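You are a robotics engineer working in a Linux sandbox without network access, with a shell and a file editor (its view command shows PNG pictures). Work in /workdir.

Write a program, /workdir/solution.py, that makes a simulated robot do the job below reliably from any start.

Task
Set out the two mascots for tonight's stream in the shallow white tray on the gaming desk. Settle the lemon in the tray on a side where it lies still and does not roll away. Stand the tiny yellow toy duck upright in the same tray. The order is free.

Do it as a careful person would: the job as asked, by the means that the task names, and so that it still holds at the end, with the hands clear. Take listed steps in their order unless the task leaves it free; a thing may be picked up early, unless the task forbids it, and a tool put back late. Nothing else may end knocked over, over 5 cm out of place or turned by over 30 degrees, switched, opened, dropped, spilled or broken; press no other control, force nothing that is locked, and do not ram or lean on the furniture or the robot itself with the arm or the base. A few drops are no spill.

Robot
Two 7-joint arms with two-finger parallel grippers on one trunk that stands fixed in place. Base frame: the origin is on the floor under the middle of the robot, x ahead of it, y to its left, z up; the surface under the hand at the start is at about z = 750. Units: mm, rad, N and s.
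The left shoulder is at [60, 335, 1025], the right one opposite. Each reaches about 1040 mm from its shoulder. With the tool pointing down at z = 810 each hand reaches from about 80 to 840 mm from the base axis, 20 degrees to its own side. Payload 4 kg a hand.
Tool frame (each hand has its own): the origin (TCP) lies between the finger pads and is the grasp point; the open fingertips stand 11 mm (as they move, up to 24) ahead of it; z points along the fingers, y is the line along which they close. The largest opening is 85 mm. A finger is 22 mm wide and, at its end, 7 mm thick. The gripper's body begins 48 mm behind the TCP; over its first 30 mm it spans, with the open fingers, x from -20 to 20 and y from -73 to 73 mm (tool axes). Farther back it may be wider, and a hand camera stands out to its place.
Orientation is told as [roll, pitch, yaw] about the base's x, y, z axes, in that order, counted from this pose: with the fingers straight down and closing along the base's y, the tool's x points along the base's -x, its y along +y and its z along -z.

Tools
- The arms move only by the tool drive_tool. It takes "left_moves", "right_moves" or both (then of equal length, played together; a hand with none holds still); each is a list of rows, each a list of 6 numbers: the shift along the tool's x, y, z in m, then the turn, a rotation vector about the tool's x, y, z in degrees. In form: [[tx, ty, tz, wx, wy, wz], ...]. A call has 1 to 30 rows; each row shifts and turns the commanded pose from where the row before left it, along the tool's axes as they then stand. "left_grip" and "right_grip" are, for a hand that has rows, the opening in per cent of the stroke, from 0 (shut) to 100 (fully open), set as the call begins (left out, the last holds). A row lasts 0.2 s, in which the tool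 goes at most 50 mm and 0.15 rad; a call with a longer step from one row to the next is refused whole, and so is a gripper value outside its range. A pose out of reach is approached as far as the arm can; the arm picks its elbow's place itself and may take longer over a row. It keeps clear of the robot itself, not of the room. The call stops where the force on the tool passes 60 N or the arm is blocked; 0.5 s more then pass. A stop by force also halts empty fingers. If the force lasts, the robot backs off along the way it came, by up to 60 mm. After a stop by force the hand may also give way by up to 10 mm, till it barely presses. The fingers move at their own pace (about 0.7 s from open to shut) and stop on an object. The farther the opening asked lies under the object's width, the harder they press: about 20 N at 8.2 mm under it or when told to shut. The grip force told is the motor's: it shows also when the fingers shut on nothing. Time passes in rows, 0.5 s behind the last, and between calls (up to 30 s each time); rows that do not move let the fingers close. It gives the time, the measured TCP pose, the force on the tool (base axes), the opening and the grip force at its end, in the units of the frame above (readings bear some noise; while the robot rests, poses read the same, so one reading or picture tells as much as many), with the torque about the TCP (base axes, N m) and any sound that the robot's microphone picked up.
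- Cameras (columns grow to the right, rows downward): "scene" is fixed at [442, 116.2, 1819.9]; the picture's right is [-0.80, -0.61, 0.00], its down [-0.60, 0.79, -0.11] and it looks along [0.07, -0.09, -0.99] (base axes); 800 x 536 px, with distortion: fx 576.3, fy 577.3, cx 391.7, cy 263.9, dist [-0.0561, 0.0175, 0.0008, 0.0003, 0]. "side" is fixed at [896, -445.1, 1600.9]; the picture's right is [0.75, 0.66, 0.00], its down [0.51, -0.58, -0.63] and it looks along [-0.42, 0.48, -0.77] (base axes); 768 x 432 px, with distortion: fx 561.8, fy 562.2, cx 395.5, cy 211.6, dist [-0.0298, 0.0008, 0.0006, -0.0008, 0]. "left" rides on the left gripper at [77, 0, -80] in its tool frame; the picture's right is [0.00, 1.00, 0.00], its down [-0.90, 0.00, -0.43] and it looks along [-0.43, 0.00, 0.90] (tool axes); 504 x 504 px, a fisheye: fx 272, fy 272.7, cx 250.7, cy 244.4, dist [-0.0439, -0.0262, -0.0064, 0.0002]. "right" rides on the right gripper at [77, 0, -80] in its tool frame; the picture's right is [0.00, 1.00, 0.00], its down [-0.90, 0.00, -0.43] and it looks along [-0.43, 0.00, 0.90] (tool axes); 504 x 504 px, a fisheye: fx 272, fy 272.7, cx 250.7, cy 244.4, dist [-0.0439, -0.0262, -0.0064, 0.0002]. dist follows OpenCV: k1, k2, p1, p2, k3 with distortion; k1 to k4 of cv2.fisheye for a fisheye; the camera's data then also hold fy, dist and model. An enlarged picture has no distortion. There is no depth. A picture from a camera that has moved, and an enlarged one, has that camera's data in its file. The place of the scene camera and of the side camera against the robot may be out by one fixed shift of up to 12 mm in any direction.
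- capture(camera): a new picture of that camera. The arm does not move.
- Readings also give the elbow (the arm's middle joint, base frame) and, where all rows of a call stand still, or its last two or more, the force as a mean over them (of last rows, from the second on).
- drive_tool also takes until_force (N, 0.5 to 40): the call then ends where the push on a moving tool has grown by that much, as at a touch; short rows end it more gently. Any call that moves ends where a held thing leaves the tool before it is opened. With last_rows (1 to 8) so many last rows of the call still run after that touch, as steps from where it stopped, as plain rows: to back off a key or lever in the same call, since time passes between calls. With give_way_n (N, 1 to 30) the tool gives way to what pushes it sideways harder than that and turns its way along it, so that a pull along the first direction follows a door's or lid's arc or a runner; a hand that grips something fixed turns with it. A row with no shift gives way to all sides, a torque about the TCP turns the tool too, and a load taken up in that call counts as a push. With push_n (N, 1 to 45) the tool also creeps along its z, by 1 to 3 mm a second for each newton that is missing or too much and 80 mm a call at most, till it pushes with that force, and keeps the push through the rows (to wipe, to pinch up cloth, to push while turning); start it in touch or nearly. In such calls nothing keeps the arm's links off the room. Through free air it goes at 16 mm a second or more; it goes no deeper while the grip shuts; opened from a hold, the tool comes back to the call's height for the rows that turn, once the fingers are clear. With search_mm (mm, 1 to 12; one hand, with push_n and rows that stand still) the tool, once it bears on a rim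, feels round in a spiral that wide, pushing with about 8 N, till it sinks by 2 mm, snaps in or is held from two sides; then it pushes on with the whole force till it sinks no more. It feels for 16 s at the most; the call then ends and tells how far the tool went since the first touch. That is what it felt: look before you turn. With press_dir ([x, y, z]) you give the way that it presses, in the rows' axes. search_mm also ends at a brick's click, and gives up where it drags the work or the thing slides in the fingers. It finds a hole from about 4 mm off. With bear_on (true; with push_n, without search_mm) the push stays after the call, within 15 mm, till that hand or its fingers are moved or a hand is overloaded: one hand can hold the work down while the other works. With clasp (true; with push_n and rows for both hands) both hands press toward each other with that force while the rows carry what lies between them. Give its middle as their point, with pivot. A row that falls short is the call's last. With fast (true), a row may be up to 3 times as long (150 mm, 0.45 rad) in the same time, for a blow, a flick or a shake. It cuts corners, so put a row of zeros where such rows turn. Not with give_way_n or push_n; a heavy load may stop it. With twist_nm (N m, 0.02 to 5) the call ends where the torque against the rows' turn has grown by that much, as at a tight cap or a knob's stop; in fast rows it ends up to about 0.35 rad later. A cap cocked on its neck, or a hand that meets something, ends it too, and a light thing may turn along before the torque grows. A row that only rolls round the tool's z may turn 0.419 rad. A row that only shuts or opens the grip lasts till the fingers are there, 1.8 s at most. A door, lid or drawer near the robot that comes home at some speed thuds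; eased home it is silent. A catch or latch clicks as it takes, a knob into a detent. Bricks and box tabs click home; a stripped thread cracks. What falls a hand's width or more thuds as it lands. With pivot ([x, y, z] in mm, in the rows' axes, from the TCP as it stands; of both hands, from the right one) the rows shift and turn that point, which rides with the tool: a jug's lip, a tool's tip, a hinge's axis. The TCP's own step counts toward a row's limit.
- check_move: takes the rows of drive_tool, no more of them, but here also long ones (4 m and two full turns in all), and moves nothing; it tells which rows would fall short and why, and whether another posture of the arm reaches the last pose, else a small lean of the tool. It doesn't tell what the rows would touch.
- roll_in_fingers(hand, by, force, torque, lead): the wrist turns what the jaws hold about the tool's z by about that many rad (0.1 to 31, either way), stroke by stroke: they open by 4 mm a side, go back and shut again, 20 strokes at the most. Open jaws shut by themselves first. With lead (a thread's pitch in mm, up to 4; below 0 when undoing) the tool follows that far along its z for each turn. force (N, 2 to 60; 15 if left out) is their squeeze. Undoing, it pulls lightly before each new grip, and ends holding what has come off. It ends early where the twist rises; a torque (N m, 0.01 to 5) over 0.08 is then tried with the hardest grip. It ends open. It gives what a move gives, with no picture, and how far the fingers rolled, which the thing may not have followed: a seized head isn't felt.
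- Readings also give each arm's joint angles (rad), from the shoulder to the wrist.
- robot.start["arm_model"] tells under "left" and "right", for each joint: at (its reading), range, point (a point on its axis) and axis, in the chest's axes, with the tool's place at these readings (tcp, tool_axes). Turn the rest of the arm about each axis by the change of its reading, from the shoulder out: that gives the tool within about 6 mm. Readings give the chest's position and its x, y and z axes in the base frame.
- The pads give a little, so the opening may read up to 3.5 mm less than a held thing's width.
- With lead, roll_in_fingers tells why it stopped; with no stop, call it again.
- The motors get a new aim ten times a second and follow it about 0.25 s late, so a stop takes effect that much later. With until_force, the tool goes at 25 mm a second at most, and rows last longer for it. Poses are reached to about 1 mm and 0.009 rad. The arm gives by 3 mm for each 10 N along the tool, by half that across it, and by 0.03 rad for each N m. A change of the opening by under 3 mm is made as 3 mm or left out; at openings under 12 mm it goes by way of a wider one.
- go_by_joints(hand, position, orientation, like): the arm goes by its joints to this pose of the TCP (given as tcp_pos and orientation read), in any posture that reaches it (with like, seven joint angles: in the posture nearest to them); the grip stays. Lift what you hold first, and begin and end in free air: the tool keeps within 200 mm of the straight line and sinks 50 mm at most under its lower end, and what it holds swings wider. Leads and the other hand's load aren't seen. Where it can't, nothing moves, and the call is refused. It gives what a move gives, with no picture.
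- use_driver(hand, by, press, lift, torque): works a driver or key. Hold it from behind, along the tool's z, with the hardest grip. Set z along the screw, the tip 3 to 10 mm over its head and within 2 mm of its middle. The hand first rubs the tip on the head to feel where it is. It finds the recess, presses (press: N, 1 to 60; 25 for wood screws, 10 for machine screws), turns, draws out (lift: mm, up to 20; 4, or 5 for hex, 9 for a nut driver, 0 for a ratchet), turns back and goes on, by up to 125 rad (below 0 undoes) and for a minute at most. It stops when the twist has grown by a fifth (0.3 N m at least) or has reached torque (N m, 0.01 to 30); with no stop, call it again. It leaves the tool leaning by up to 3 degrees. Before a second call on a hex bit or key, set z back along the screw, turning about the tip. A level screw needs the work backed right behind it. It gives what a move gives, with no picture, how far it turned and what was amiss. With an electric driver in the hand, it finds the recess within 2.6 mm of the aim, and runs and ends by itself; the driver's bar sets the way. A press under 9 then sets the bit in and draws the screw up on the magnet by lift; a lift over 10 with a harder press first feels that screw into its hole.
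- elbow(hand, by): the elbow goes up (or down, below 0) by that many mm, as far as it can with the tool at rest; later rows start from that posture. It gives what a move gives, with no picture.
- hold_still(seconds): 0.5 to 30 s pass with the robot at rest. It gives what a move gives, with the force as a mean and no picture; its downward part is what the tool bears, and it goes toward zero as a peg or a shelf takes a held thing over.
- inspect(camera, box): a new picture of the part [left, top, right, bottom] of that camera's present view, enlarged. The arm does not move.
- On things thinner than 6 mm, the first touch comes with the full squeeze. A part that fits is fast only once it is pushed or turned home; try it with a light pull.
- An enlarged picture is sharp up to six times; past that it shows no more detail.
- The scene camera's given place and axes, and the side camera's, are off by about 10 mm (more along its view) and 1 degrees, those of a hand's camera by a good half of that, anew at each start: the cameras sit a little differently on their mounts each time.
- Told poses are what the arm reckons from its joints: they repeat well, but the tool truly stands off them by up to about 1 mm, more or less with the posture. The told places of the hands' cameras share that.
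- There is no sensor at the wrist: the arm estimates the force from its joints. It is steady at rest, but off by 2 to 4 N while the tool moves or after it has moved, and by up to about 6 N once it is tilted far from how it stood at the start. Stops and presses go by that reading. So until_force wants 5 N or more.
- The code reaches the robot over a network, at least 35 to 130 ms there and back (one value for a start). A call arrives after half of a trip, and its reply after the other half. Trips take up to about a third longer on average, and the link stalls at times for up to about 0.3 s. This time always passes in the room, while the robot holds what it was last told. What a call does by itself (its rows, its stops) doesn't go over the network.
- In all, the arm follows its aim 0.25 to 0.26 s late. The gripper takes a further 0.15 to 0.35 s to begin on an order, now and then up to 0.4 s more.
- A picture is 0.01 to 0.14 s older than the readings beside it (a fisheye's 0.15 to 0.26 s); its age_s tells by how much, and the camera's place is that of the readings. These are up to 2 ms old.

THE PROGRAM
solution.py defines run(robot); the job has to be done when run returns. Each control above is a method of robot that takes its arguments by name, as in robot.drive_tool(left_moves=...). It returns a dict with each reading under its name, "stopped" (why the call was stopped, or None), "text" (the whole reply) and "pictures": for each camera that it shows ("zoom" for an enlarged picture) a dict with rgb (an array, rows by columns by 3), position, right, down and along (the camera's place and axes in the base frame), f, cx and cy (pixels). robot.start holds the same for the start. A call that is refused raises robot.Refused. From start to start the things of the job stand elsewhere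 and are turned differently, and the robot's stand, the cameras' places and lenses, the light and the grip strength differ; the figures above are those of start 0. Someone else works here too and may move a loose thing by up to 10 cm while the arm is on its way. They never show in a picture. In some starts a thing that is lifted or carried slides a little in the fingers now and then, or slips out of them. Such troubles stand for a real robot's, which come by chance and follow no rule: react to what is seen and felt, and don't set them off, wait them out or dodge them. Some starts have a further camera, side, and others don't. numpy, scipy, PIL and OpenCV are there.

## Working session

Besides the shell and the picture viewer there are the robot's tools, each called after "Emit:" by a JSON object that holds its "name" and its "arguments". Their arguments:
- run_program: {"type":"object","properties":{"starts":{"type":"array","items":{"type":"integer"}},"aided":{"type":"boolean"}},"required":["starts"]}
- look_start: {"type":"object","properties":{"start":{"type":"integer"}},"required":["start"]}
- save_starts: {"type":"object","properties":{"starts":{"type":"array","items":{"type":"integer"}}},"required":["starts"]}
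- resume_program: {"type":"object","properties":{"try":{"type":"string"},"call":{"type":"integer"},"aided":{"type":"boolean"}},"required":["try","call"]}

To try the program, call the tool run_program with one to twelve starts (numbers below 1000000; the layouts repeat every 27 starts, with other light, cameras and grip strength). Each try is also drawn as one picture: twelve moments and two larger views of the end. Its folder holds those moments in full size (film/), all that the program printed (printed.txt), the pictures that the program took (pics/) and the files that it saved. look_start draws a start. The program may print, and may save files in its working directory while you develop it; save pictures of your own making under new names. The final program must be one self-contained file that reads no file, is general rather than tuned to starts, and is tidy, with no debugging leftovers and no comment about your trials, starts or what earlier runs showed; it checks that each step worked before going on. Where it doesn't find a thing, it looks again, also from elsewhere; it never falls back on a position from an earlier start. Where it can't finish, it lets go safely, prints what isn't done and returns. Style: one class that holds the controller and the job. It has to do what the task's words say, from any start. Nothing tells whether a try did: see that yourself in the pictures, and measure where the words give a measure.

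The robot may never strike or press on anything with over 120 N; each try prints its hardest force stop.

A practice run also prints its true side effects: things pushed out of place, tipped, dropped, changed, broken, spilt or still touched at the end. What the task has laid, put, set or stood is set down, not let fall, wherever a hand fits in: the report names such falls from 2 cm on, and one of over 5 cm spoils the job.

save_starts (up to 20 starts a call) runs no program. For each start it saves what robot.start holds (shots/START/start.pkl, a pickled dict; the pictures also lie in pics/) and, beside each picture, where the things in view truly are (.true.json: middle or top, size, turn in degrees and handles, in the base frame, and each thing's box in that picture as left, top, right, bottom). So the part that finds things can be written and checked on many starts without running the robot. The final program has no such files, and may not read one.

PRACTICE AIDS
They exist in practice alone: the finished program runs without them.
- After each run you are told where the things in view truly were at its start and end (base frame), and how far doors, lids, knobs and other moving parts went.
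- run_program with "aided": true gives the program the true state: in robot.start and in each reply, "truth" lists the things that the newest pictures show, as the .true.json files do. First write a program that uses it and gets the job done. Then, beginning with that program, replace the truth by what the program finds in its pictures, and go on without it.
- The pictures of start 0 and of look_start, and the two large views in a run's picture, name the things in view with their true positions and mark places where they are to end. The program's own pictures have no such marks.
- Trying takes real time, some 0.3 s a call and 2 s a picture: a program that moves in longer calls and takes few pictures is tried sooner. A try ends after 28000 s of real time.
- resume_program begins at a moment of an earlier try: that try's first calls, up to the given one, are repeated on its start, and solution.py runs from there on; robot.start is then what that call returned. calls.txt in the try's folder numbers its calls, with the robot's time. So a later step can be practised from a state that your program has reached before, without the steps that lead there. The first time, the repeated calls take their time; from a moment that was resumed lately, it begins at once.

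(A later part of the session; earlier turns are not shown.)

Emit:
{"name": "run_program", "arguments": {"starts": [108,105,107,41,42,43,44,45,46,47], "aided": true}}

```text
start 108: the program ran to its end; ended at 129 s after 106 calls; force stops 0; side effects: none; picture: runs/023_start108/film.png
truly, at the start (base frame, mm): lemon middle [468.0, -309.0, 778.0], turned -76.0 degrees; badge blanks tray top [390.0, -110.0, 753.0], turned -90.0 degrees; toy duck middle [778.0, 284.0, 862.0], turned 16.0 degrees; midi keyboard c three key middle [562.0, -320.0, 777.0], turned to -0.0 degrees (shut 0.0, open 4.0); midi keyboard d three key middle [557.0, -341.0, 777.0], turned to -0.0 degrees (shut 0.0, open 4.0); midi keyboard c sharp three key middle [583.0, -331.0, 783.0], turned to -0.0 degrees (shut 0.0, open 4.0); midi keyboard d sharp three key middle [583.0, -350.0, 783.0], turned to -0.0 degrees (shut 0.0, open 4.0); midi keyboard e three key middle [562.0, -361.0, 777.0], turned to -0.0 degrees (shut 0.0, open 4.0); midi keyboard f three key middle [562.0, -378.0, 777.0], turned to -0.0 degrees (shut 0.0, open 4.0); stream pad booth key middle [448.0, 121.0, 772.0], slid to -0.0 (shut 0.0, open 3.0); stream pad cam two key middle [422.0, 123.0, 772.0], slid to -0.0 (shut 0.0, open 3.0); stream pad desk key middle [450.0, 148.0, 772.0], slid to -0.0 (shut 0.0, open 3.0); midi keyboard f sharp three key middle [583.0, -390.0, 783.0], turned to -0.0 degrees (shut 0.0, open 4.0); stream pad cam one key middle [424.0, 149.0, 772.0], slid to -0.0 (shut 0.0, open 3.0); stream pad break key middle [446.0, 95.0, 772.0], slid to -0.0 (shut 0.0, open 3.0); midi keyboard g three key middle [557.0, -399.0, 777.0], turned to -0.0 degrees (shut 0.0, open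 4.0)
truly, at the end (base frame, mm): lemon middle [414.0, -109.0, 781.0], turned 0.0 degrees; badge blanks tray top [390.0, -110.0, 753.0], turned -90.0 degrees; toy duck middle [341.0, -112.0, 766.0], turned -85.0 degrees; stream pad booth key middle [448.0, 121.0, 772.0], slid to -0.0 (shut 0.0, open 3.0); stream pad break key middle [446.0, 95.0, 772.0], slid to -0.0 (shut 0.0, open 3.0); stream pad cam two key middle [422.0, 123.0, 772.0], slid to -0.0 (shut 0.0, open 3.0); stream pad chat key middle [420.0, 97.0, 772.0], slid to -0.0 (shut 0.0, open 3.0); stream pad desk key middle [450.0, 148.0, 772.0], slid to -0.0 (shut 0.0, open 3.0); stream pad end key middle [444.0, 68.0, 772.0], slid to -0.0 (shut 0.0, open 3.0); stream pad cam one key middle [424.0, 149.0, 772.0], slid to -0.0 (shut 0.0, open 3.0); wireless mouse middle [427.0, -535.0, 773.0], turned -115.0 degrees; stream pad ads key middle [418.0, 70.0, 772.0], slid to -0.0 (shut 0.0, open 3.0); stream pad intro key middle [452.0, 174.0, 772.0], slid to -0.0 (shut 0.0, open 3.0); stream pad clip key middle [426.0, 176.0, 772.0], slid to -0.0 (shut 0.0, open 3.0); stream pad live key middle [454.0, 200.0, 772.0], slid to -0.0 (shut 0.0, open 3.0); stream key pad middle [408.0, 138.0, 758.0], turned -94.0 degrees
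truly, parts that move: midi keyboard c three key turns from 0 (shut) to 4 (open) degrees: -0 at the start, -0 to -0 on the way, -0 at the end; midi keyboard d three key turns from 0 (shut) to 4 (open) degrees: -0 at the start, -0 to -0 on the way, -0 at the end; midi keyboard c sharp three key turns from 0 (shut) to 4 (open) degrees: -0 at the start, -0 to -0 on the way, -0 at the end; midi keyboard d sharp three key turns from 0 (shut) to 4 (open) degrees: -0 at the start, -0 to -0 on the way, -0 at the end; midi keyboard e three key turns from 0 (shut) to 4 (open) degrees: -0 at the start, -0 to -0 on the way, -0 at the end; midi keyboard f three key turns from 0 (shut) to 4 (open) degrees: -0 at the start, -0 to -0 on the way, -0 at the end; stream pad booth key slides from 0 (shut) to 3 (open) mm: -0 at the start, -0 to -0 on the way, -0 at the end; stream pad cam two key slides from 0 (shut) to 3 (open) mm: -0 at the start, -0 to -0 on the way, -0 at the end
The duck stands in the tray.
The lemon lies still in the tray.

start 105: the program ran to its end; ended at 167 s after 106 calls; force stops 0; side effects: none; picture: runs/023_start105/film.png
truly, at the start (base frame, mm): lemon middle [441.0, -499.0, 778.0], turned -93.0 degrees; badge blanks tray top [390.0, -210.0, 753.0], turned -90.0 degrees; toy duck middle [761.0, 183.0, 862.0], turned -107.0 degrees; stream pad desk key middle [450.0, 48.0, 772.0], slid to -0.0 (shut 0.0, open 3.0); stream pad intro key middle [452.0, 74.0, 772.0], slid to -0.0 (shut 0.0, open 3.0); stream pad cam one key middle [424.0, 49.0, 772.0], slid to -0.0 (shut 0.0, open 3.0); stream pad booth key middle [448.0, 21.0, 772.0], slid to -0.0 (shut 0.0, open 3.0); stream pad clip key middle [426.0, 76.0, 772.0],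 slid to -0.0 (shut 0.0, open 3.0); stream pad live key middle [454.0, 100.0, 772.0], slid to -0.0 (shut 0.0, open 3.0); stream pad cam two key middle [422.0, 23.0, 772.0], slid to -0.0 (shut 0.0, open 3.0); stream pad mute key middle [428.0, 102.0, 772.0], slid to -0.0 (shut 0.0, open 3.0); stream pad break key middle [446.0, -5.0, 772.0], slid to -0.0 (shut 0.0, open 3.0); stream pad chat key middle [420.0, -3.0, 772.0], slid to -0.0 (shut 0.0, open 3.0); smoked glass jar middle [408.0, 180.0, 800.0], turned -90.0 degrees; stream pad end key middle [444.0, -32.0, 772.0], slid to -0.0 (shut 0.0, open 3.0); stream key pad middle [408.0, 38.0, 758.0], turned -94.0 degrees
truly, at the end (base frame, mm): lemon middle [415.0, -212.0, 781.0], turned -179.0 degrees; badge blanks tray top [390.0, -210.0, 753.0], turned -90.0 degrees; toy duck middle [340.0, -213.0, 766.0], turned -145.0 degrees; desk microphone middle [478.0, 305.0, 947.0], turned -28.0 degrees; smoked glass jar middle [408.0, 180.0, 800.0], turned -90.0 degrees; stream pad live key middle [454.0, 100.0, 772.0], slid to -0.0 (shut 0.0, open 3.0); stream pad mute key middle [428.0, 102.0, 772.0], slid to -0.0 (shut 0.0, open 3.0); stream pad intro key middle [452.0, 74.0, 772.0], slid to -0.0 (shut 0.0, open 3.0); stream pad clip key middle [426.0, 76.0, 772.0], slid to -0.0 (shut 0.0, open 3.0); stream pad desk key middle [450.0, 48.0, 772.0], slid to -0.0 (shut 0.0, open 3.0); stream pad cam one key middle [424.0, 49.0, 772.0], slid to -0.0 (shut 0.0, open 3.0); stream pad booth key middle [448.0, 21.0, 772.0], slid to -0.0 (shut 0.0, open 3.0); stream pad cam two key middle [422.0, 23.0, 772.0], slid to -0.0 (shut 0.0, open 3.0); midi keyboard d three key middle [557.0, -441.0, 777.0], turned to -0.0 degrees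 (shut 0.0, open 4.0); monitor mono key middle [585.0, 94.0, 790.0], slid to -0.0 (shut 0.0, open 3.0); midi keyboard e three key middle [562.0, -461.0, 777.0], turned to -0.0 degrees (shut 0.0, open 4.0)
truly, parts that move: stream pad desk key slides from 0 (shut) to 3 (open) mm: -0 at the start, -0 to -0 on the way, -0 at the end; stream pad intro key slides from 0 (shut) to 3 (open) mm: -0 at the start, -0 to -0 on the way, -0 at the end; stream pad cam one key slides from 0 (shut) to 3 (open) mm: -0 at the start, -0 to -0 on the way, -0 at the end; stream pad booth key slides from 0 (shut) to 3 (open) mm: -0 at the start, -0 to -0 on the way, -0 at the end; stream pad clip key slides from 0 (shut) to 3 (open) mm: -0 at the start, -0 to -0 on the way, -0 at the end; stream pad live key slides from 0 (shut) to 3 (open) mm: -0 at the start, -0 to -0 on the way, -0 at the end; stream pad cam two key slides from 0 (shut) to 3 (open) mm: -0 at the start, -0 to -0 on the way, -0 at the end; stream pad mute key slides from 0 (shut) to 3 (open) mm: -0 at the start, -0 to -0 on the way, -0 at the end
The duck stands in the tray.
The lemon lies still in the tray.

start 107: the program ran to its end; ended at 159 s after 112 calls; force stops 0; side effects: none; picture: runs/023_start107/film.png
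truly, at the start (base frame, mm): lemon middle [327.0, -371.0, 778.0], turned 112.0 degrees; badge blanks tray top [390.0, -210.0, 753.0], turned -90.0 degrees; toy duck middle [773.0, 185.0, 862.0], turned -61.0 degrees; monitor mono key middle [585.0, 94.0, 790.0], slid to -0.0 (shut 0.0, open 3.0); monitor volume knob middle [604.0, 162.0, 803.0], turned to 90.0 degrees (shut 0.0, open 270.0); headphone level knob middle [644.0, 101.0, 808.0], turned to 40.0 degrees (shut 0.0, open 270.0); stream pad live key middle [454.0, 100.0, 772.0], slid to -0.0 (shut 0.0, open 3.0); stream pad intro key middle [452.0, 74.0, 772.0], slid to -0.0 (shut 0.0, open 3.0); desk microphone middle [478.0, 305.0, 947.0], turned -28.0 degrees; stream pad desk key middle [450.0, 48.0, 772.0], slid to -0.0 (shut 0.0, open 3.0); monitor mute key middle [567.0, 222.0, 790.0], slid to -0.0 (shut 0.0, open 3.0); stream pad mute key middle [428.0, 102.0, 772.0], slid to -0.0 (shut 0.0, open 3.0); stream pad clip key middle [426.0, 76.0, 772.0], slid to -0.0 (shut 0.0, open 3.0); stream pad booth key middle [448.0, 21.0, 772.0], slid to -0.0 (shut 0.0, open 3.0); input trim knob middle [626.0, 232.0, 808.0], turned to 130.0 degrees (shut 0.0, open 270.0); monitor controller middle [625.0, 165.0, 781.0], turned -82.0 degrees
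truly, at the end (base frame, mm): lemon middle [415.0, -210.0, 781.0], turned -176.0 degrees; badge blanks tray top [390.0, -210.0, 753.0], turned -90.0 degrees; toy duck middle [341.0, -210.0, 766.0], turned -133.0 degrees; desk microphone middle [478.0, 305.0, 947.0], turned -28.0 degrees; smoked glass jar middle [408.0, 180.0, 800.0], turned -90.0 degrees; stream pad live key middle [454.0, 100.0, 772.0], slid to -0.0 (shut 0.0, open 3.0); stream pad mute key middle [428.0, 102.0, 772.0], slid to -0.0 (shut 0.0, open 3.0); stream pad intro key middle [452.0, 74.0, 772.0], slid to -0.0 (shut 0.0, open 3.0); stream pad clip key middle [426.0, 76.0, 772.0], slid to -0.0 (shut 0.0, open 3.0); stream pad desk key middle [450.0, 48.0, 772.0], slid to -0.0 (shut 0.0, open 3.0); stream pad cam one key middle [424.0, 49.0, 772.0], slid to -0.0 (shut 0.0, open 3.0); stream pad booth key middle [448.0, 21.0, 772.0], slid to -0.0 (shut 0.0, open 3.0); stream pad cam two key middle [422.0, 23.0, 772.0], slid to -0.0 (shut 0.0, open 3.0); midi keyboard d three key middle [557.0, -441.0, 777.0], turned to -0.0 degrees (shut 0.0, open 4.0); monitor mono key middle [585.0, 94.0, 790.0], slid to -0.0 (shut 0.0, open 3.0); midi keyboard e three key middle [562.0, -461.0, 777.0], turned to -0.0 degrees (shut 0.0, open 4.0)
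truly, parts that move: monitor mono key slides from 0 (shut) to 3 (open) mm: -0 at the start, -0 to -0 on the way, -0 at the end; monitor volume knob turns from 0 (shut) to 270 (open) degrees: 90 at the start, 90 to 90 on the way, 90 at the end; headphone level knob turns from 0 (shut) to 270 (open) degrees: 40 at the start, 40 to 40 on the way, 40 at the end; stream pad live key slides from 0 (shut) to 3 (open) mm: -0 at the start, -0 to -0 on the way, -0 at the end; stream pad intro key slides from 0 (shut) to 3 (open) mm: -0 at the start, -0 to -0 on the way, -0 at the end; stream pad desk key slides from 0 (shut) to 3 (open) mm: -0 at the start, -0 to -0 on the way, -0 at the end; monitor mute key slides from 0 (shut) to 3 (open) mm: -0 at the start, -0 to -0 on the way, -0 at the end; stream pad mute key slides from 0 (shut) to 3 (open) mm: -0 at the start, -0 to -0 on the way, -0 at the end
The duck stands in the tray.
The lemon lies still in the tray.

start 41: the program ran to its end; ended at 153 s after 108 calls; force stops 0; side effects: none; picture: runs/023_start41/film.png
truly, at the start (base frame, mm): lemon middle [409.0, -341.0, 778.0], turned 86.0 degrees; badge blanks tray top [340.0, -160.0, 753.0], turned -90.0 degrees; toy duck middle [724.0, 270.0, 862.0], turned -6.0 degrees; midi keyboard c sharp three key middle [533.0, -381.0, 783.0], turned to -0.0 degrees (shut 0.0, open 4.0); midi keyboard d sharp three key middle [533.0, -400.0, 783.0], turned to -0.0 degrees (shut 0.0, open 4.0); midi keyboard d three key middle [507.0, -391.0, 777.0], turned to -0.0 degrees (shut 0.0, open 4.0); midi keyboard c three key middle [512.0, -370.0, 777.0], turned to -0.0 degrees (shut 0.0, open 4.0); midi keyboard e three key middle [512.0, -411.0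, 777.0], turned to -0.0 degrees (shut 0.0, open 4.0); midi keyboard f sharp three key middle [533.0, -440.0, 783.0], turned to -0.0 degrees (shut 0.0, open 4.0); midi keyboard f three key middle [512.0, -428.0, 777.0], turned to -0.0 degrees (shut 0.0, open 4.0); midi keyboard tone knob middle [617.0, -382.0, 797.0], turned to 0.0 degrees (shut 0.0, open 270.0); midi keyboard space knob middle [617.0, -416.0, 797.0], turned to 60.0 degrees (shut 0.0, open 270.0); midi keyboard g sharp three key middle [533.0, -459.0, 783.0], turned to -0.0 degrees (shut 0.0, open 4.0); midi keyboard g three key middle [507.0, -449.0, 777.0], turned to -0.0 degrees (shut 0.0, open 4.0); desk microphone middle [428.0, 355.0, 947.0], turned -28.0 degrees; midi keyboard drive knob middle [617.0, -450.0, 797.0], turned to 120.0 degrees (shut 0.0, open 270.0)
truly, at the end (base frame, mm): lemon middle [365.0, -159.0, 781.0], turned 3.0 degrees; badge blanks tray top [340.0, -160.0, 753.0], turned -90.0 degrees; toy duck middle [289.0, -159.0, 766.0], turned -85.0 degrees; midi keyboard g three key middle [507.0, -449.0, 777.0], turned to -0.0 degrees (shut 0.0, open 4.0); midi keyboard a three key middle [507.0, -469.0, 777.0], turned to -0.0 degrees (shut 0.0, open 4.0); monitor mono key middle [535.0, 144.0, 790.0], slid to -0.0 (shut 0.0, open 3.0); midi keyboard f three key middle [512.0, -428.0, 777.0], turned to -0.0 degrees (shut 0.0, open 4.0); midi keyboard g sharp three key middle [533.0, -459.0, 783.0], turned to -0.0 degrees (shut 0.0, open 4.0); midi keyboard f sharp three key middle [533.0, -440.0, 783.0], turned to -0.0 degrees (shut 0.0, open 4.0); midi keyboard e three key middle [512.0, -411.0, 777.0], turned to -0.0 degrees (shut 0.0, open 4.0); midi keyboard b three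 key middle [512.0, -490.0, 777.0], turned to -0.0 degrees (shut 0.0, open 4.0); midi keyboard a sharp three key middle [533.0, -479.0, 783.0], turned to -0.0 degrees (shut 0.0, open 4.0); midi keyboard d three key middle [507.0, -391.0, 777.0], turned to -0.0 degrees (shut 0.0, open 4.0); midi keyboard c four key middle [512.0, -507.0, 777.0], turned to -0.0 degrees (shut 0.0, open 4.0); stream pad intro key middle [402.0, 124.0, 772.0], slid to -0.0 (shut 0.0, open 3.0); stream pad desk key middle [400.0, 98.0, 772.0], slid to -0.0 (shut 0.0, open 3.0)
truly, parts that move: midi keyboard c sharp three key turns from 0 (shut) to 4 (open) degrees: -0 at the start, -0 to -0 on the way, -0 at the end; midi keyboard d sharp three key turns from 0 (shut) to 4 (open) degrees: -0 at the start, -0 to -0 on the way, -0 at the end; midi keyboard d three key turns from 0 (shut) to 4 (open) degrees: -0 at the start, -0 to -0 on the way, -0 at the end; midi keyboard c three key turns from 0 (shut) to 4 (open) degrees: -0 at the start, -0 to -0 on the way, -0 at the end; midi keyboard e three key turns from 0 (shut) to 4 (open) degrees: -0 at the start, -0 to -0 on the way, -0 at the end; midi keyboard f sharp three key turns from 0 (shut) to 4 (open) degrees: -0 at the start, -0 to -0 on the way, -0 at the end; midi keyboard f three key turns from 0 (shut) to 4 (open) degrees: -0 at the start, -0 to -0 on the way, -0 at the end; midi keyboard tone knob turns from 0 (shut) to 270 (open) degrees: 0 at the start, 0 to 0 on the way, 0 at the end
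The duck stands in the tray.
The lemon lies still in the tray.

start 42: the program ran to its end; ended at 150 s after 110 calls; force stops 0; side effects: none; picture: runs/023_start42/film.png
truly, at the start (base frame, mm): lemon middle [440.0, -338.0, 778.0], turned 152.0 degrees; badge blanks tray top [390.0, -160.0, 753.0], turned -90.0 degrees; toy duck middle [775.0, 258.0, 862.0], turned -75.0 degrees; desk microphone middle [478.0, 355.0, 947.0], turned -28.0 degrees; smoked glass jar middle [408.0, 230.0, 800.0], turned -90.0 degrees; stream pad intro key middle [452.0, 124.0, 772.0], slid to -0.0 (shut 0.0, open 3.0); stream pad clip key middle [426.0, 126.0, 772.0], slid to -0.0 (shut 0.0, open 3.0); stream pad live key middle [454.0, 150.0, 772.0], slid to -0.0 (shut 0.0, open 3.0); stream pad mute key middle [428.0, 152.0, 772.0], slid to -0.0 (shut 0.0, open 3.0); stream pad desk key middle [450.0, 98.0, 772.0], slid to -0.0 (shut 0.0, open 3.0); stream pad cam one key middle [424.0, 99.0, 772.0], slid to -0.0 (shut 0.0, open 3.0); stream pad booth key middle [448.0, 71.0, 772.0], slid to -0.0 (shut 0.0, open 3.0); stream pad cam two key middle [422.0, 73.0, 772.0], slid to -0.0 (shut 0.0, open 3.0); stream pad break key middle [446.0, 45.0, 772.0], slid to -0.0 (shut 0.0, open 3.0); stream pad chat key middle [420.0, 47.0, 772.0], slid to -0.0 (shut 0.0, open 3.0); stream key pad middle [408.0, 88.0, 758.0], turned -94.0 degrees
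truly, at the end (base frame, mm): lemon middle [417.0, -160.0, 781.0], turned -177.0 degrees; badge blanks tray top [390.0, -160.0, 753.0], turned -90.0 degrees; toy duck middle [339.0, -159.0, 766.0], turned -143.0 degrees; stream pad desk key middle [450.0, 98.0, 772.0], slid to -0.0 (shut 0.0, open 3.0); stream pad intro key middle [452.0, 124.0, 772.0], slid to -0.0 (shut 0.0, open 3.0); stream pad cam one key middle [424.0, 99.0, 772.0], slid to -0.0 (shut 0.0, open 3.0); stream pad clip key middle [426.0, 126.0, 772.0], slid to -0.0 (shut 0.0, open 3.0); stream pad booth key middle [448.0, 71.0, 772.0], slid to -0.0 (shut 0.0, open 3.0); stream pad live key middle [454.0, 150.0, 772.0], slid to -0.0 (shut 0.0, open 3.0); stream pad cam two key middle [422.0, 73.0, 772.0], slid to -0.0 (shut 0.0, open 3.0); stream pad mute key middle [428.0, 152.0, 772.0], slid to -0.0 (shut 0.0, open 3.0); stream pad break key middle [446.0, 45.0, 772.0], slid to -0.0 (shut 0.0, open 3.0); smoked glass jar middle [408.0, 230.0, 800.0], turned -90.0 degrees; stream pad chat key middle [420.0, 47.0, 772.0], slid to -0.0 (shut 0.0, open 3.0); desk microphone middle [478.0, 355.0, 947.0], turned -28.0 degrees; midi keyboard g three key middle [557.0, -449.0, 777.0], turned to -0.0 degrees (shut 0.0, open 4.0)
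truly, parts that move: stream pad intro key slides from 0 (shut) to 3 (open) mm: -0 at the start, -0 to -0 on the way, -0 at the end; stream pad clip key slides from 0 (shut) to 3 (open) mm: -0 at the start, -0 to -0 on the way, -0 at the end; stream pad live key slides from 0 (shut) to 3 (open) mm: -0 at the start, -0 to -0 on the way, -0 at the end; stream pad mute key slides from 0 (shut) to 3 (open) mm: -0 at the start, -0 to -0 on the way, -0 at the end; stream pad desk key slides from 0 (shut) to 3 (open) mm: -0 at the start, -0 to -0 on the way, -0 at the end; stream pad cam one key slides from 0 (shut) to 3 (open) mm: -0 at the start, -0 to -0 on the way, -0 at the end; stream pad booth key slides from 0 (shut) to 3 (open) mm: -0 at the start, -0 to -0 on the way, -0 at the end; stream pad cam two key slides from 0 (shut) to 3 (open) mm: -0 at the start, -0 to -0 on the way, -0 at the end
The duck stands in the tray.
The lemon lies still in the tray.

start 43: the program ran to its end; ended at 145 s after 109 calls; force stops 0; side effects: none; picture: runs/023_start43/film.png
truly, at the start (base frame, mm): lemon middle [376.0, -359.0, 778.0], turned 172.0 degrees; badge blanks tray top [390.0, -210.0, 753.0], turned -90.0 degrees; toy duck middle [803.0, 187.0, 862.0], turned -62.0 degrees; desk microphone middle [478.0, 305.0, 947.0], turned -28.0 degrees; smoked glass jar middle [408.0, 180.0, 800.0], turned -90.0 degrees; stream pad live key middle [454.0, 100.0, 772.0], slid to -0.0 (shut 0.0, open 3.0); stream pad intro key middle [452.0, 74.0, 772.0], slid to -0.0 (shut 0.0, open 3.0); stream pad mute key middle [428.0, 102.0, 772.0], slid to -0.0 (shut 0.0, open 3.0); stream pad clip key middle [426.0, 76.0, 772.0], slid to -0.0 (shut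 0.0, open 3.0); stream pad desk key middle [450.0, 48.0, 772.0], slid to -0.0 (shut 0.0, open 3.0); stream pad cam one key middle [424.0, 49.0, 772.0], slid to -0.0 (shut 0.0, open 3.0); stream pad booth key middle [448.0, 21.0, 772.0], slid to -0.0 (shut 0.0, open 3.0); stream pad cam two key middle [422.0, 23.0, 772.0], slid to -0.0 (shut 0.0, open 3.0); monitor mono key middle [585.0, 94.0, 790.0], slid to -0.0 (shut 0.0, open 3.0); stream pad break key middle [446.0, -5.0, 772.0], slid to -0.0 (shut 0.0, open 3.0); stream pad chat key middle [420.0, -3.0, 772.0], slid to -0.0 (shut 0.0, open 3.0)
truly, at the end (base frame, mm): lemon middle [415.0, -212.0, 781.0], turned -176.0 degrees; badge blanks tray top [390.0, -210.0, 753.0], turned -90.0 degrees; toy duck middle [341.0, -209.0, 766.0], turned -134.0 degrees; desk microphone middle [478.0, 305.0, 947.0], turned -28.0 degrees; smoked glass jar middle [408.0, 180.0, 800.0], turned -90.0 degrees; stream pad live key middle [454.0, 100.0, 772.0], slid to -0.0 (shut 0.0, open 3.0); stream pad mute key middle [428.0, 102.0, 772.0], slid to -0.0 (shut 0.0, open 3.0); stream pad intro key middle [452.0, 74.0, 772.0], slid to -0.0 (shut 0.0, open 3.0); stream pad clip key middle [426.0, 76.0, 772.0], slid to -0.0 (shut 0.0, open 3.0); stream pad desk key middle [450.0, 48.0, 772.0], slid to -0.0 (shut 0.0, open 3.0); stream pad cam one key middle [424.0, 49.0, 772.0], slid to -0.0 (shut 0.0, open 3.0); stream pad booth key middle [448.0, 21.0, 772.0], slid to -0.0 (shut 0.0, open 3.0); stream pad cam two key middle [422.0, 23.0, 772.0], slid to -0.0 (shut 0.0, open 3.0); midi keyboard d three key middle [557.0, -441.0, 777.0], turned to -0.0 degrees (shut 0.0, open 4.0); monitor mono key middle [585.0, 94.0, 790.0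], slid to -0.0 (shut 0.0, open 3.0); midi keyboard e three key middle [562.0, -461.0, 777.0], turned to -0.0 degrees (shut 0.0, open 4.0)
truly, parts that move: stream pad live key slides from 0 (shut) to 3 (open) mm: -0 at the start, -0 to -0 on the way, -0 at the end; stream pad intro key slides from 0 (shut) to 3 (open) mm: -0 at the start, -0 to -0 on the way, -0 at the end; stream pad mute key slides from 0 (shut) to 3 (open) mm: -0 at the start, -0 to -0 on the way, -0 at the end; stream pad clip key slides from 0 (shut) to 3 (open) mm: -0 at the start, -0 to -0 on the way, -0 at the end; stream pad desk key slides from 0 (shut) to 3 (open) mm: -0 at the start, -0 to -0 on the way, -0 at the end; stream pad cam one key slides from 0 (shut) to 3 (open) mm: -0 at the start, -0 to -0 on the way, -0 at the end; stream pad booth key slides from 0 (shut) to 3 (open) mm: -0 at the start, -0 to -0 on the way, -0 at the end; stream pad cam two key slides from 0 (shut) to 3 (open) mm: -0 at the start, -0 to -0 on the way, -0 at the end
The duck stands in the tray.
The lemon lies still in the tray.

start 44: the program ran to its end; ended at 165 s after 148 calls; force stops 0; side effects: duck tipped; duck on the floor; picture: runs/023_start44/film.png
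truly, at the start (base frame, mm): lemon middle [315.0, -258.0, 778.0], turned 101.0 degrees; badge blanks tray top [390.0, -110.0, 753.0], turned -90.0 degrees; toy duck middle [804.0, 272.0, 862.0], turned 109.0 degrees; stream pad booth key middle [448.0, 121.0, 772.0], slid to -0.0 (shut 0.0, open 3.0); stream pad break key middle [446.0, 95.0, 772.0], slid to -0.0 (shut 0.0, open 3.0); stream pad cam two key middle [422.0, 123.0, 772.0], slid to -0.0 (shut 0.0, open 3.0); stream pad chat key middle [420.0, 97.0, 772.0], slid to -0.0 (shut 0.0, open 3.0); stream pad desk key middle [450.0, 148.0, 772.0], slid to -0.0 (shut 0.0, open 3.0); stream pad cam one key middle [424.0, 149.0, 772.0], slid to -0.0 (shut 0.0, open 3.0); stream pad end key middle [444.0, 68.0, 772.0], slid to -0.0 (shut 0.0, open 3.0); stream pad ads key middle [418.0, 70.0, 772.0], slid to -0.0 (shut 0.0, open 3.0); stream pad intro key middle [452.0, 174.0, 772.0], slid to -0.0 (shut 0.0, open 3.0); stream pad clip key middle [426.0, 176.0, 772.0], slid to -0.0 (shut 0.0, open 3.0); stream pad live key middle [454.0, 200.0, 772.0], slid to -0.0 (shut 0.0, open 3.0); stream pad mute key middle [428.0, 202.0, 772.0], slid to -0.0 (shut 0.0, open 3.0); stream key pad middle [408.0, 138.0, 758.0], turned -94.0 degrees
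truly, at the end (base frame, mm): lemon middle [414.0, -112.0, 781.0], turned -174.0 degrees; badge blanks tray top [390.0, -110.0, 753.0], turned -90.0 degrees; toy duck middle [184.0, -186.0, 7.0], turned -68.0 degrees; stream pad booth key middle [448.0, 121.0, 772.0], slid to -0.0 (shut 0.0, open 3.0); stream pad break key middle [446.0, 95.0, 772.0], slid to -0.0 (shut 0.0, open 3.0); stream pad cam two key middle [422.0, 123.0, 772.0], slid to -0.0 (shut 0.0, open 3.0); stream pad chat key middle [420.0, 97.0, 772.0], slid to -0.0 (shut 0.0, open 3.0); stream pad desk key middle [450.0, 148.0, 772.0], slid to -0.0 (shut 0.0, open 3.0); stream pad end key middle [444.0, 68.0, 772.0], slid to -0.0 (shut 0.0, open 3.0); stream pad cam one key middle [424.0, 149.0, 772.0], slid to -0.0 (shut 0.0, open 3.0); stream pad ads key middle [418.0, 70.0, 772.0], slid to -0.0 (shut 0.0, open 3.0); wireless mouse middle [427.0, -535.0, 773.0], turned -115.0 degrees; stream pad intro key middle [452.0, 174.0, 772.0], slid to -0.0 (shut 0.0, open 3.0); stream pad clip key middle [426.0, 176.0, 772.0], slid to -0.0 (shut 0.0, open 3.0); stream pad live key middle [454.0, 200.0, 772.0], slid to -0.0 (shut 0.0, open 3.0); stream key pad middle [408.0, 138.0, 758.0], turned -94.0 degrees
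truly, parts that move: stream pad booth key slides from 0 (shut) to 3 (open) mm: -0 at the start, -0 to -0 on the way, -0 at the end; stream pad break key slides from 0 (shut) to 3 (open) mm: -0 at the start, -0 to -0 on the way, -0 at the end; stream pad cam two key slides from 0 (shut) to 3 (open) mm: -0 at the start, -0 to -0 on the way, -0 at the end; stream pad chat key slides from 0 (shut) to 3 (open) mm: -0 at the start, -0 to -0 on the way, -0 at the end; stream pad desk key slides from 0 (shut) to 3 (open) mm: -0 at the start, -0 to -0 on the way, -0 at the end; stream pad cam one key slides from 0 (shut) to 3 (open) mm: -0 at the start, -0 to -0 on the way, -0 at the end; stream pad end key slides from 0 (shut) to 3 (open) mm: -0 at the start, -0 to -0 on the way, -0 at the end; stream pad ads key slides from 0 (shut) to 3 (open) mm: -0 at the start, -0 to -0 on the way, -0 at the end
The duck did not arrive in the fingers; looking for it again.
Not done: standing the duck in the tray.
The lemon lies still in the tray.

start 45: the program ran to its end; ended at 148 s after 105 calls; force stops 0; side effects: none; picture: runs/023_start45/film.png
truly, at the start (base frame, mm): lemon middle [399.0, -431.0, 778.0], turned 162.0 degrees; badge blanks tray top [340.0, -210.0, 753.0], turned -90.0 degrees; toy duck middle [713.0, 237.0, 862.0], turned 157.0 degrees; desk microphone middle [428.0, 305.0, 947.0], turned -28.0 degrees; midi keyboard c sharp three key middle [533.0, -431.0, 783.0], turned to -0.0 degrees (shut 0.0, open 4.0); midi keyboard c three key middle [512.0, -419.0, 777.0], turned to -0.0 degrees (shut 0.0, open 4.0); midi keyboard d sharp three key middle [533.0, -450.0, 783.0], turned to -0.0 degrees (shut 0.0, open 4.0); midi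 keyboard d three key middle [507.0, -440.0, 777.0], turned to -0.0 degrees (shut 0.0, open 4.0); midi keyboard e three key middle [512.0, -461.0, 777.0], turned to -0.0 degrees (shut 0.0, open 4.0); midi keyboard f three key middle [512.0, -478.0, 777.0], turned to -0.0 degrees (shut 0.0, open 4.0); midi keyboard f sharp three key middle [533.0, -489.0, 783.0], turned to -0.0 degrees (shut 0.0, open 4.0); midi keyboard tone knob middle [617.0, -432.0, 797.0], turned to 0.0 degrees (shut 0.0, open 270.0); midi keyboard g three key middle [507.0, -499.0, 777.0], turned to -0.0 degrees (shut 0.0, open 4.0); midi keyboard g sharp three key middle [533.0, -509.0, 783.0], turned to -0.0 degrees (shut 0.0, open 4.0); midi keyboard space knob middle [617.0, -466.0, 797.0], turned to 60.0 degrees (shut 0.0, open 270.0); monitor mono key middle [535.0, 94.0, 790.0], slid to -0.0 (shut 0.0, open 3.0)
truly, at the end (base frame, mm): lemon middle [365.0, -210.0, 781.0], turned -177.0 degrees; badge blanks tray top [340.0, -210.0, 753.0], turned -90.0 degrees; toy duck middle [290.0, -208.0, 766.0], turned 89.0 degrees; desk microphone middle [428.0, 305.0, 947.0], turned -28.0 degrees; midi keyboard d three key middle [507.0, -440.0, 777.0], turned to -0.0 degrees (shut 0.0, open 4.0); monitor volume knob middle [554.0, 162.0, 803.0], turned to 90.0 degrees (shut 0.0, open 270.0); monitor mono key middle [535.0, 94.0, 790.0], slid to -0.0 (shut 0.0, open 3.0); midi keyboard e three key middle [512.0, -461.0, 777.0], turned to -0.0 degrees (shut 0.0, open 4.0); midi keyboard f three key middle [512.0, -478.0, 777.0], turned to -0.0 degrees (shut 0.0, open 4.0); midi keyboard c three key middle [512.0, -419.0, 777.0], turned to -0.0 degrees (shut 0.0, open 4.0); midi keyboard d sharp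 three key middle [533.0, -450.0, 783.0], turned to -0.0 degrees (shut 0.0, open 4.0); midi keyboard c sharp three key middle [533.0, -431.0, 783.0], turned to -0.0 degrees (shut 0.0, open 4.0); midi keyboard g three key middle [507.0, -499.0, 777.0], turned to -0.0 degrees (shut 0.0, open 4.0); midi keyboard f sharp three key middle [533.0, -489.0, 783.0], turned to -0.0 degrees (shut 0.0, open 4.0); smoked glass jar middle [358.0, 180.0, 800.0], turned -90.0 degrees; stream pad live key middle [404.0, 101.0, 772.0], slid to -0.0 (shut 0.0, open 3.0)
truly, parts that move: midi keyboard c sharp three key turns from 0 (shut) to 4 (open) degrees: -0 at the start, -0 to -0 on the way, -0 at the end; midi keyboard c three key turns from 0 (shut) to 4 (open) degrees: -0 at the start, -0 to -0 on the way, -0 at the end; midi keyboard d sharp three key turns from 0 (shut) to 4 (open) degrees: -0 at the start, -0 to -0 on the way, -0 at the end; midi keyboard d three key turns from 0 (shut) to 4 (open) degrees: -0 at the start, -0 to -0 on the way, -0 at the end; midi keyboard e three key turns from 0 (shut) to 4 (open) degrees: -0 at the start, -0 to -0 on the way, -0 at the end; midi keyboard f three key turns from 0 (shut) to 4 (open) degrees: -0 at the start, -0 to -0 on the way, -0 at the end; midi keyboard f sharp three key turns from 0 (shut) to 4 (open) degrees: -0 at the start, -0 to -0 on the way, -0 at the end; midi keyboard tone knob turns from 0 (shut) to 270 (open) degrees: 0 at the start, 0 to 0 on the way, 0 at the end
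The duck stands in the tray.
The lemon lies still in the tray.

start 46: the program ran to its end; ended at 122 s after 107 calls; force stops 0; side effects: none; picture: runs/023_start46/film.png
truly, at the start (base frame, mm): lemon middle [291.0, -378.0, 778.0], turned 6.0 degrees; badge blanks tray top [340.0, -160.0, 753.0], turned -90.0 degrees; toy duck middle [697.0, 293.0, 862.0], turned 46.0 degrees; desk microphone middle [428.0, 355.0, 947.0], turned -28.0 degrees; monitor mono key middle [535.0, 144.0, 790.0], slid to -0.0 (shut 0.0, open 3.0); stream pad intro key middle [402.0, 124.0, 772.0], slid to -0.0 (shut 0.0, open 3.0); stream pad live key middle [404.0, 150.0, 772.0], slid to -0.0 (shut 0.0, open 3.0); stream pad desk key middle [400.0, 98.0, 772.0], slid to -0.0 (shut 0.0, open 3.0); monitor volume knob middle [554.0, 212.0, 803.0], turned to 90.0 degrees (shut 0.0, open 270.0); stream pad clip key middle [376.0, 126.0, 772.0], slid to -0.0 (shut 0.0, open 3.0); stream pad booth key middle [398.0, 71.0, 772.0], slid to -0.0 (shut 0.0, open 3.0); headphone level knob middle [594.0, 151.0, 808.0], turned to 40.0 degrees (shut 0.0, open 270.0); stream pad mute key middle [378.0, 152.0, 772.0], slid to -0.0 (shut 0.0, open 3.0); stream pad cam one key middle [374.0, 99.0, 772.0], slid to -0.0 (shut 0.0, open 3.0); smoked glass jar middle [358.0, 230.0, 800.0], turned -90.0 degrees; stream pad cam two key middle [372.0, 73.0, 772.0], slid to -0.0 (shut 0.0, open 3.0)
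truly, at the end (base frame, mm): lemon middle [365.0, -160.0, 781.0], turned 2.0 degrees; badge blanks tray top [340.0, -160.0, 753.0], turned -90.0 degrees; toy duck middle [289.0, -165.0, 766.0], turned -3.0 degrees; midi keyboard g three key middle [507.0, -449.0, 777.0], turned to -0.0 degrees (shut 0.0, open 4.0); midi keyboard a three key middle [507.0, -469.0, 777.0], turned to -0.0 degrees (shut 0.0, open 4.0); monitor mono key middle [535.0, 144.0, 790.0], slid to -0.0 (shut 0.0, open 3.0); midi keyboard f three key middle [512.0, -428.0, 777.0], turned to -0.0 degrees (shut 0.0, open 4.0); midi keyboard g sharp three key middle [533.0, -459.0, 783.0], turned to -0.0 degrees (shut 0.0, open 4.0); midi keyboard f sharp three key middle [533.0, -440.0, 783.0], turned to -0.0 degrees (shut 0.0, open 4.0); midi keyboard b three key middle [512.0, -490.0, 777.0], turned to -0.0 degrees (shut 0.0, open 4.0); midi keyboard e three key middle [512.0, -411.0, 777.0], turned to -0.0 degrees (shut 0.0, open 4.0); midi keyboard a sharp three key middle [533.0, -479.0, 783.0], turned to -0.0 degrees (shut 0.0, open 4.0); midi keyboard d three key middle [507.0, -391.0, 777.0], turned to -0.0 degrees (shut 0.0, open 4.0); midi keyboard c four key middle [512.0, -507.0, 777.0], turned to -0.0 degrees (shut 0.0, open 4.0); stream pad intro key middle [402.0, 124.0, 772.0], slid to -0.0 (shut 0.0, open 3.0); stream pad desk key middle [400.0, 98.0, 772.0], slid to -0.0 (shut 0.0, open 3.0)
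truly, parts that move: monitor mono key slides from 0 (shut) to 3 (open) mm: -0 at the start, -0 to -0 on the way, -0 at the end; stream pad intro key slides from 0 (shut) to 3 (open) mm: -0 at the start, -0 to -0 on the way, -0 at the end; stream pad live key slides from 0 (shut) to 3 (open) mm: -0 at the start, -0 to -0 on the way, -0 at the end; stream pad desk key slides from 0 (shut) to 3 (open) mm: -0 at the start, -0 to -0 on the way, -0 at the end; monitor volume knob turns from 0 (shut) to 270 (open) degrees: 90 at the start, 90 to 90 on the way, 90 at the end; stream pad clip key slides from 0 (shut) to 3 (open) mm: -0 at the start, -0 to -0 on the way, -0 at the end; stream pad booth key slides from 0 (shut) to 3 (open) mm: -0 at the start, -0 to -0 on the way, -0 at the end; headphone level knob turns from 0 (shut) to 270 (open) degrees: 40 at the start, 40 to 40 on the way, 40 at the end
The duck stands in the tray.
The lemon lies still in the tray.

start 47: the program ran to its end; ended at 154 s after 143 calls; force stops 0; side effects: duck tipped; duck on the floor; picture: runs/023_start47/film.png
truly, at the start (base frame, mm): lemon middle [316.0, -380.0, 778.0], turned -179.0 degrees; badge blanks tray top [340.0, -160.0, 753.0], turned -90.0 degrees; toy duck middle [734.0, 219.0, 862.0], turned 103.0 degrees; headphone level knob middle [594.0, 151.0, 808.0], turned to 40.0 degrees (shut 0.0, open 270.0); monitor mono key middle [535.0, 144.0, 790.0], slid to -0.0 (shut 0.0, open 3.0); monitor volume knob middle [554.0, 212.0, 803.0], turned to 90.0 degrees (shut 0.0, open 270.0); laptop undo key middle [602.0, -32.0, 774.0], slid to -0.0 (shut 0.0, open 3.0); interface gain knob middle [680.0, 230.0, 829.0], turned to 0.0 degrees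 (shut 0.0, open 270.0); stream pad desk key middle [400.0, 98.0, 772.0], slid to -0.0 (shut 0.0, open 3.0); monitor controller middle [575.0, 215.0, 781.0], turned -82.0 degrees; stream pad booth key middle [398.0, 71.0, 772.0], slid to -0.0 (shut 0.0, open 3.0); stream pad intro key middle [402.0, 124.0, 772.0], slid to -0.0 (shut 0.0, open 3.0); midi keyboard c three key middle [512.0, -370.0, 777.0], turned to -0.0 degrees (shut 0.0, open 4.0); stream pad break key middle [396.0, 45.0, 772.0], slid to -0.0 (shut 0.0, open 3.0); midi keyboard c sharp three key middle [533.0, -381.0, 783.0], turned to -0.0 degrees (shut 0.0, open 4.0); stream pad live key middle [404.0, 150.0, 772.0], slid to -0.0 (shut 0.0, open 3.0)
truly, at the end (base frame, mm): lemon middle [366.0, -159.0, 781.0], turned -175.0 degrees; badge blanks tray top [340.0, -160.0, 753.0], turned -90.0 degrees; midi keyboard g three key middle [507.0, -449.0, 777.0], turned to -0.0 degrees (shut 0.0, open 4.0); midi keyboard a three key middle [507.0, -469.0, 777.0], turned to -0.0 degrees (shut 0.0, open 4.0); midi keyboard f three key middle [512.0, -428.0, 777.0], turned to -0.0 degrees (shut 0.0, open 4.0); monitor mono key middle [535.0, 144.0, 790.0], slid to -0.0 (shut 0.0, open 3.0); midi keyboard g sharp three key middle [533.0, -459.0, 783.0], turned to -0.0 degrees (shut 0.0, open 4.0); midi keyboard f sharp three key middle [533.0, -440.0, 783.0], turned to -0.0 degrees (shut 0.0, open 4.0); midi keyboard e three key middle [512.0, -411.0, 777.0], turned to -0.0 degrees (shut 0.0, open 4.0); midi keyboard b three key middle [512.0, -490.0, 777.0], turned to -0.0 degrees (shut 0.0, open 4.0); midi keyboard a sharp three key middle [533.0, -479.0, 783.0], turned to -0.0 degrees (shut 0.0, open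 4.0); midi keyboard d three key middle [507.0, -391.0, 777.0], turned to -0.0 degrees (shut 0.0, open 4.0); midi keyboard c four key middle [512.0, -507.0, 777.0], turned to -0.0 degrees (shut 0.0, open 4.0); midi keyboard d sharp three key middle [533.0, -400.0, 783.0], turned to -0.0 degrees (shut 0.0, open 4.0); stream pad intro key middle [402.0, 124.0, 772.0], slid to -0.0 (shut 0.0, open 3.0); stream pad desk key middle [400.0, 98.0, 772.0], slid to -0.0 (shut 0.0, open 3.0)
truly, parts that move: headphone level knob turns from 0 (shut) to 270 (open) degrees: 40 at the start, 40 to 40 on the way, 40 at the end; monitor mono key slides from 0 (shut) to 3 (open) mm: -0 at the start, -0 to -0 on the way, -0 at the end; monitor volume knob turns from 0 (shut) to 270 (open) degrees: 90 at the start, 90 to 90 on the way, 90 at the end; laptop undo key slides from 0 (shut) to 3 (open) mm: -0 at the start, -0 to -0 on the way, -0 at the end; interface gain knob turns from 0 (shut) to 270 (open) degrees: 0 at the start, 0 to 0 on the way, 0 at the end; stream pad desk key slides from 0 (shut) to 3 (open) mm: -0 at the start, -0 to -0 on the way, -0 at the end; stream pad booth key slides from 0 (shut) to 3 (open) mm: -0 at the start, -0 to -0 on the way, -0 at the end; stream pad intro key slides from 0 (shut) to 3 (open) mm: -0 at the start, -0 to -0 on the way, -0 at the end
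The duck did not arrive in the fingers; looking for it again.
Not done: standing the duck in the tray.
The lemon lies still in the tray.
```

```bash
cd /workdir; for n in 44 47; do echo == $n; awk '/^take_duck/{f=1} f{print} /^locate left/&&f{c++} c==1{exit}' runs/023_start$n/log.txt | sed -E 's/ q \[[^]]*\]//' | cut -c1-170; done
```

```text
== 44
take_duck
  . 23 go l t26 [764.1 243.8 941.4] F [ 1.9  0.6 -0.4] w 40.0 0.0 
  . 24 dr l t27 [764.1 243.7 941.7] F [ 2.   0.7 -0.5] w 32.9 0.0 
  see 26 left duck [803.5 271.2 856.3] yaw 17 tilt 2 crown 176 ERR [ 1.4 -0.1 -0.7] true tilt 0
  . 27 dr l t30 [784.4 259.8 906.7] F [ 2.2  1.6 -1.3] w 32.9 0.1 
  see 29 left duck [803.  271.1 857.7] yaw 17 tilt 2 crown 177 ERR [ 0.9 -0.2  0.8] true tilt 0
  . 30 dr l t32 [799.3 267.9 882.3] F [ 1.1  1.  -0.5] w 32.9 0.0 
  see 32 left duck [802.8 271.2 857. ] yaw 17 tilt 1 crown 146 ERR [ 0.8 -0.1 -0. ] true tilt 0
  . 33 dr l t33 [799.2 268.1 880.4] F [ 3.   1.  -0.9] w 32.9 0.1 
  feel_down left
    . 34 dr l t36 [799.3 268.2 874.2] F [2.4 1.1 0.2] w 32.9 0.8 stopped in row 14 (left hand): the force on the tool changed by as much as 
  feel_down => True
  . 35 dr l t37 [799.  269.  875.4] F [ 1.7  1.  -1. ] w 32.9 0.1 
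  . 36 dr l t38 [799.4 268.1 875.6] F [ 3.   1.2 -1.1] w 17.0 36.7 
take_duck => held
bring_duck
  . 37 dr l t39 [798.8 268.8 884.6] F [ 1.9  1.6 -1.5] w 17.0 36.5 
  . 38 go l t40 [771.8 288.3 884.2] F [ 2.8  1.8 -1. ] w 17.0 36.6 
  . 39 go l t41 [749.9 218.2 883.4] F [ 2.   1.1 -0.8] w 17.0 36.5 
  . 40 go l t43 [717.   69.7 829.7] F [ 1.3  1.8 -1. ] w 17.0 37.0 
  . 41 go l t45 [588.8  48.3 830.3] F [ 2.8  1.4 -1.3] w 17.0 36.7 
  . 42 go l t47 [523.6  13.6 830. ] F [ 2.9  0.6 -0.9] w 17.0 36.9 
  . 43 go l t49 [458.3 -21.8 829.8] F [ 2.5  0.4 -1.4] w 17.0 36.2 
  . 44 go l t51 [ 337.7 -110.2  812. ] F [ 2.3 -0.7 -1.1] w 0.0 29.2 stopped (left hand): the held thing left the tool; the commanded pose is no
  put_down_here left
  put_down_here => None
bring_duck => False
find_tray left
  . 46 dr l t55 [ 326.2 -104.   869. ] F [ 1.8 -0.4 -1.5] w 0.0 29.7 
  . 47 go l t58 [ 385.4 -108.3  893.4] F [ 2.4  0.  -1.3] w 0.0 30.1 
  . 48 go l t60 [ 443.9 -111.9  918. ] F [0.7 1.3 0.3] w 0.0 29.5 
find_tray => (array([ 389.2, -112.5,  753. ]), np.float64(0.0))
locate left
== 47
take_duck
  . 23 go l t23 [694.2 192.3 941.5] F [-0.9 -0.8  1.5] w 40.0 0.1 
  . 24 dr l t24 [694.2 192.4 941.7] F [-0.9 -0.6  1.3] w 32.8 0.0 
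  see 26 left duck [732.8 218.7 856.3] yaw 11 tilt 2 crown -169 ERR [ 0.8  0.1 -0.7] true tilt 0
  . 27 dr l t27 [713.6 206.  906.1] F [ 0.3 -0.1  0. ] w 32.8 0.0 
  see 29 left duck [732.8 218.3 856.7] yaw 11 tilt 1 crown -179 ERR [ 0.8 -0.2 -0.3] true tilt 0
  . 30 dr l t29 [729.8 215.6 881.6] F [0.  0.2 1.4] w 32.8 0.1 
  see 32 left duck [731.8 218.5 856.2] yaw 11 tilt 1 crown 101 ERR [-0.   0.  -0.8] true tilt 0
  . 33 dr l t30 [727.7 215.7 880.6] F [0.5 0.7 2.2] w 32.8 0.0 
  feel_down left
    . 34 dr l t34 [728.  216.  873.6] F [ 0.  -0.1  1.4] w 32.8 0.3 stopped in row 15 (left hand): the force on the tool changed by as much as 
  feel_down => True
  . 35 dr l t35 [727.8 215.8 874.6] F [1.8 0.9 0.8] w 32.8 0.0 
  . 36 dr l t36 [727.9 215.7 874.8] F [1.7 1.  0.8] w 17.7 32.8 
take_duck => held
bring_duck
  . 37 dr l t37 [728.5 216.  884.7] F [ 0.4  0.1 -0.3] w 17.7 33.1 
  . 38 go l t38 [725.  237.8 884.6] F [-0.4  0.8  1.3] w 17.7 32.7 
  . 39 go l t39 [702.9 167.8 883.7] F [-0.5  1.8 -0.2] w 17.7 32.9 
  . 40 go l t41 [668.1  20.3 829.9] F [1.9 1.8 0.3] w 17.7 32.5 
  . 41 go l t42 [539.5  -1.5 830.5] F [0.3 2.  0. ] w 17.7 32.7 
  . 42 go l t44 [474.7 -36.6 830.2] F [ 1.  -0.1 -0.2] w 17.7 32.8 
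  . 43 go l t46 [410.2 -71.5 830.4] F [ 1.7  0.3 -0.9] w 17.7 33.0 
  . 44 go l t48 [ 303.6 -151.9  813.1] F [1.1 1.7 0.2] w 0.0 27.0 stopped (left hand): the held thing left the tool; the commanded pose is no
  put_down_here left
  put_down_here => None
bring_duck => False
find_tray left
  . 46 dr l t52 [ 293.5 -145.   870.5] F [1.4 0.7 1.2] w 0.0 26.3 
  . 47 go l t54 [ 344.  -153.1  894.3] F [ 1.  -0.4  1.1] w 0.0 26.0 
  . 48 go l t57 [ 395.1 -160.9  918. ] F [-0.1  1.4  1.3] w 0.0 26.5 
find_tray => (array([ 339.5, -161.6,  753. ]), np.float64(-0.2))
locate left
```

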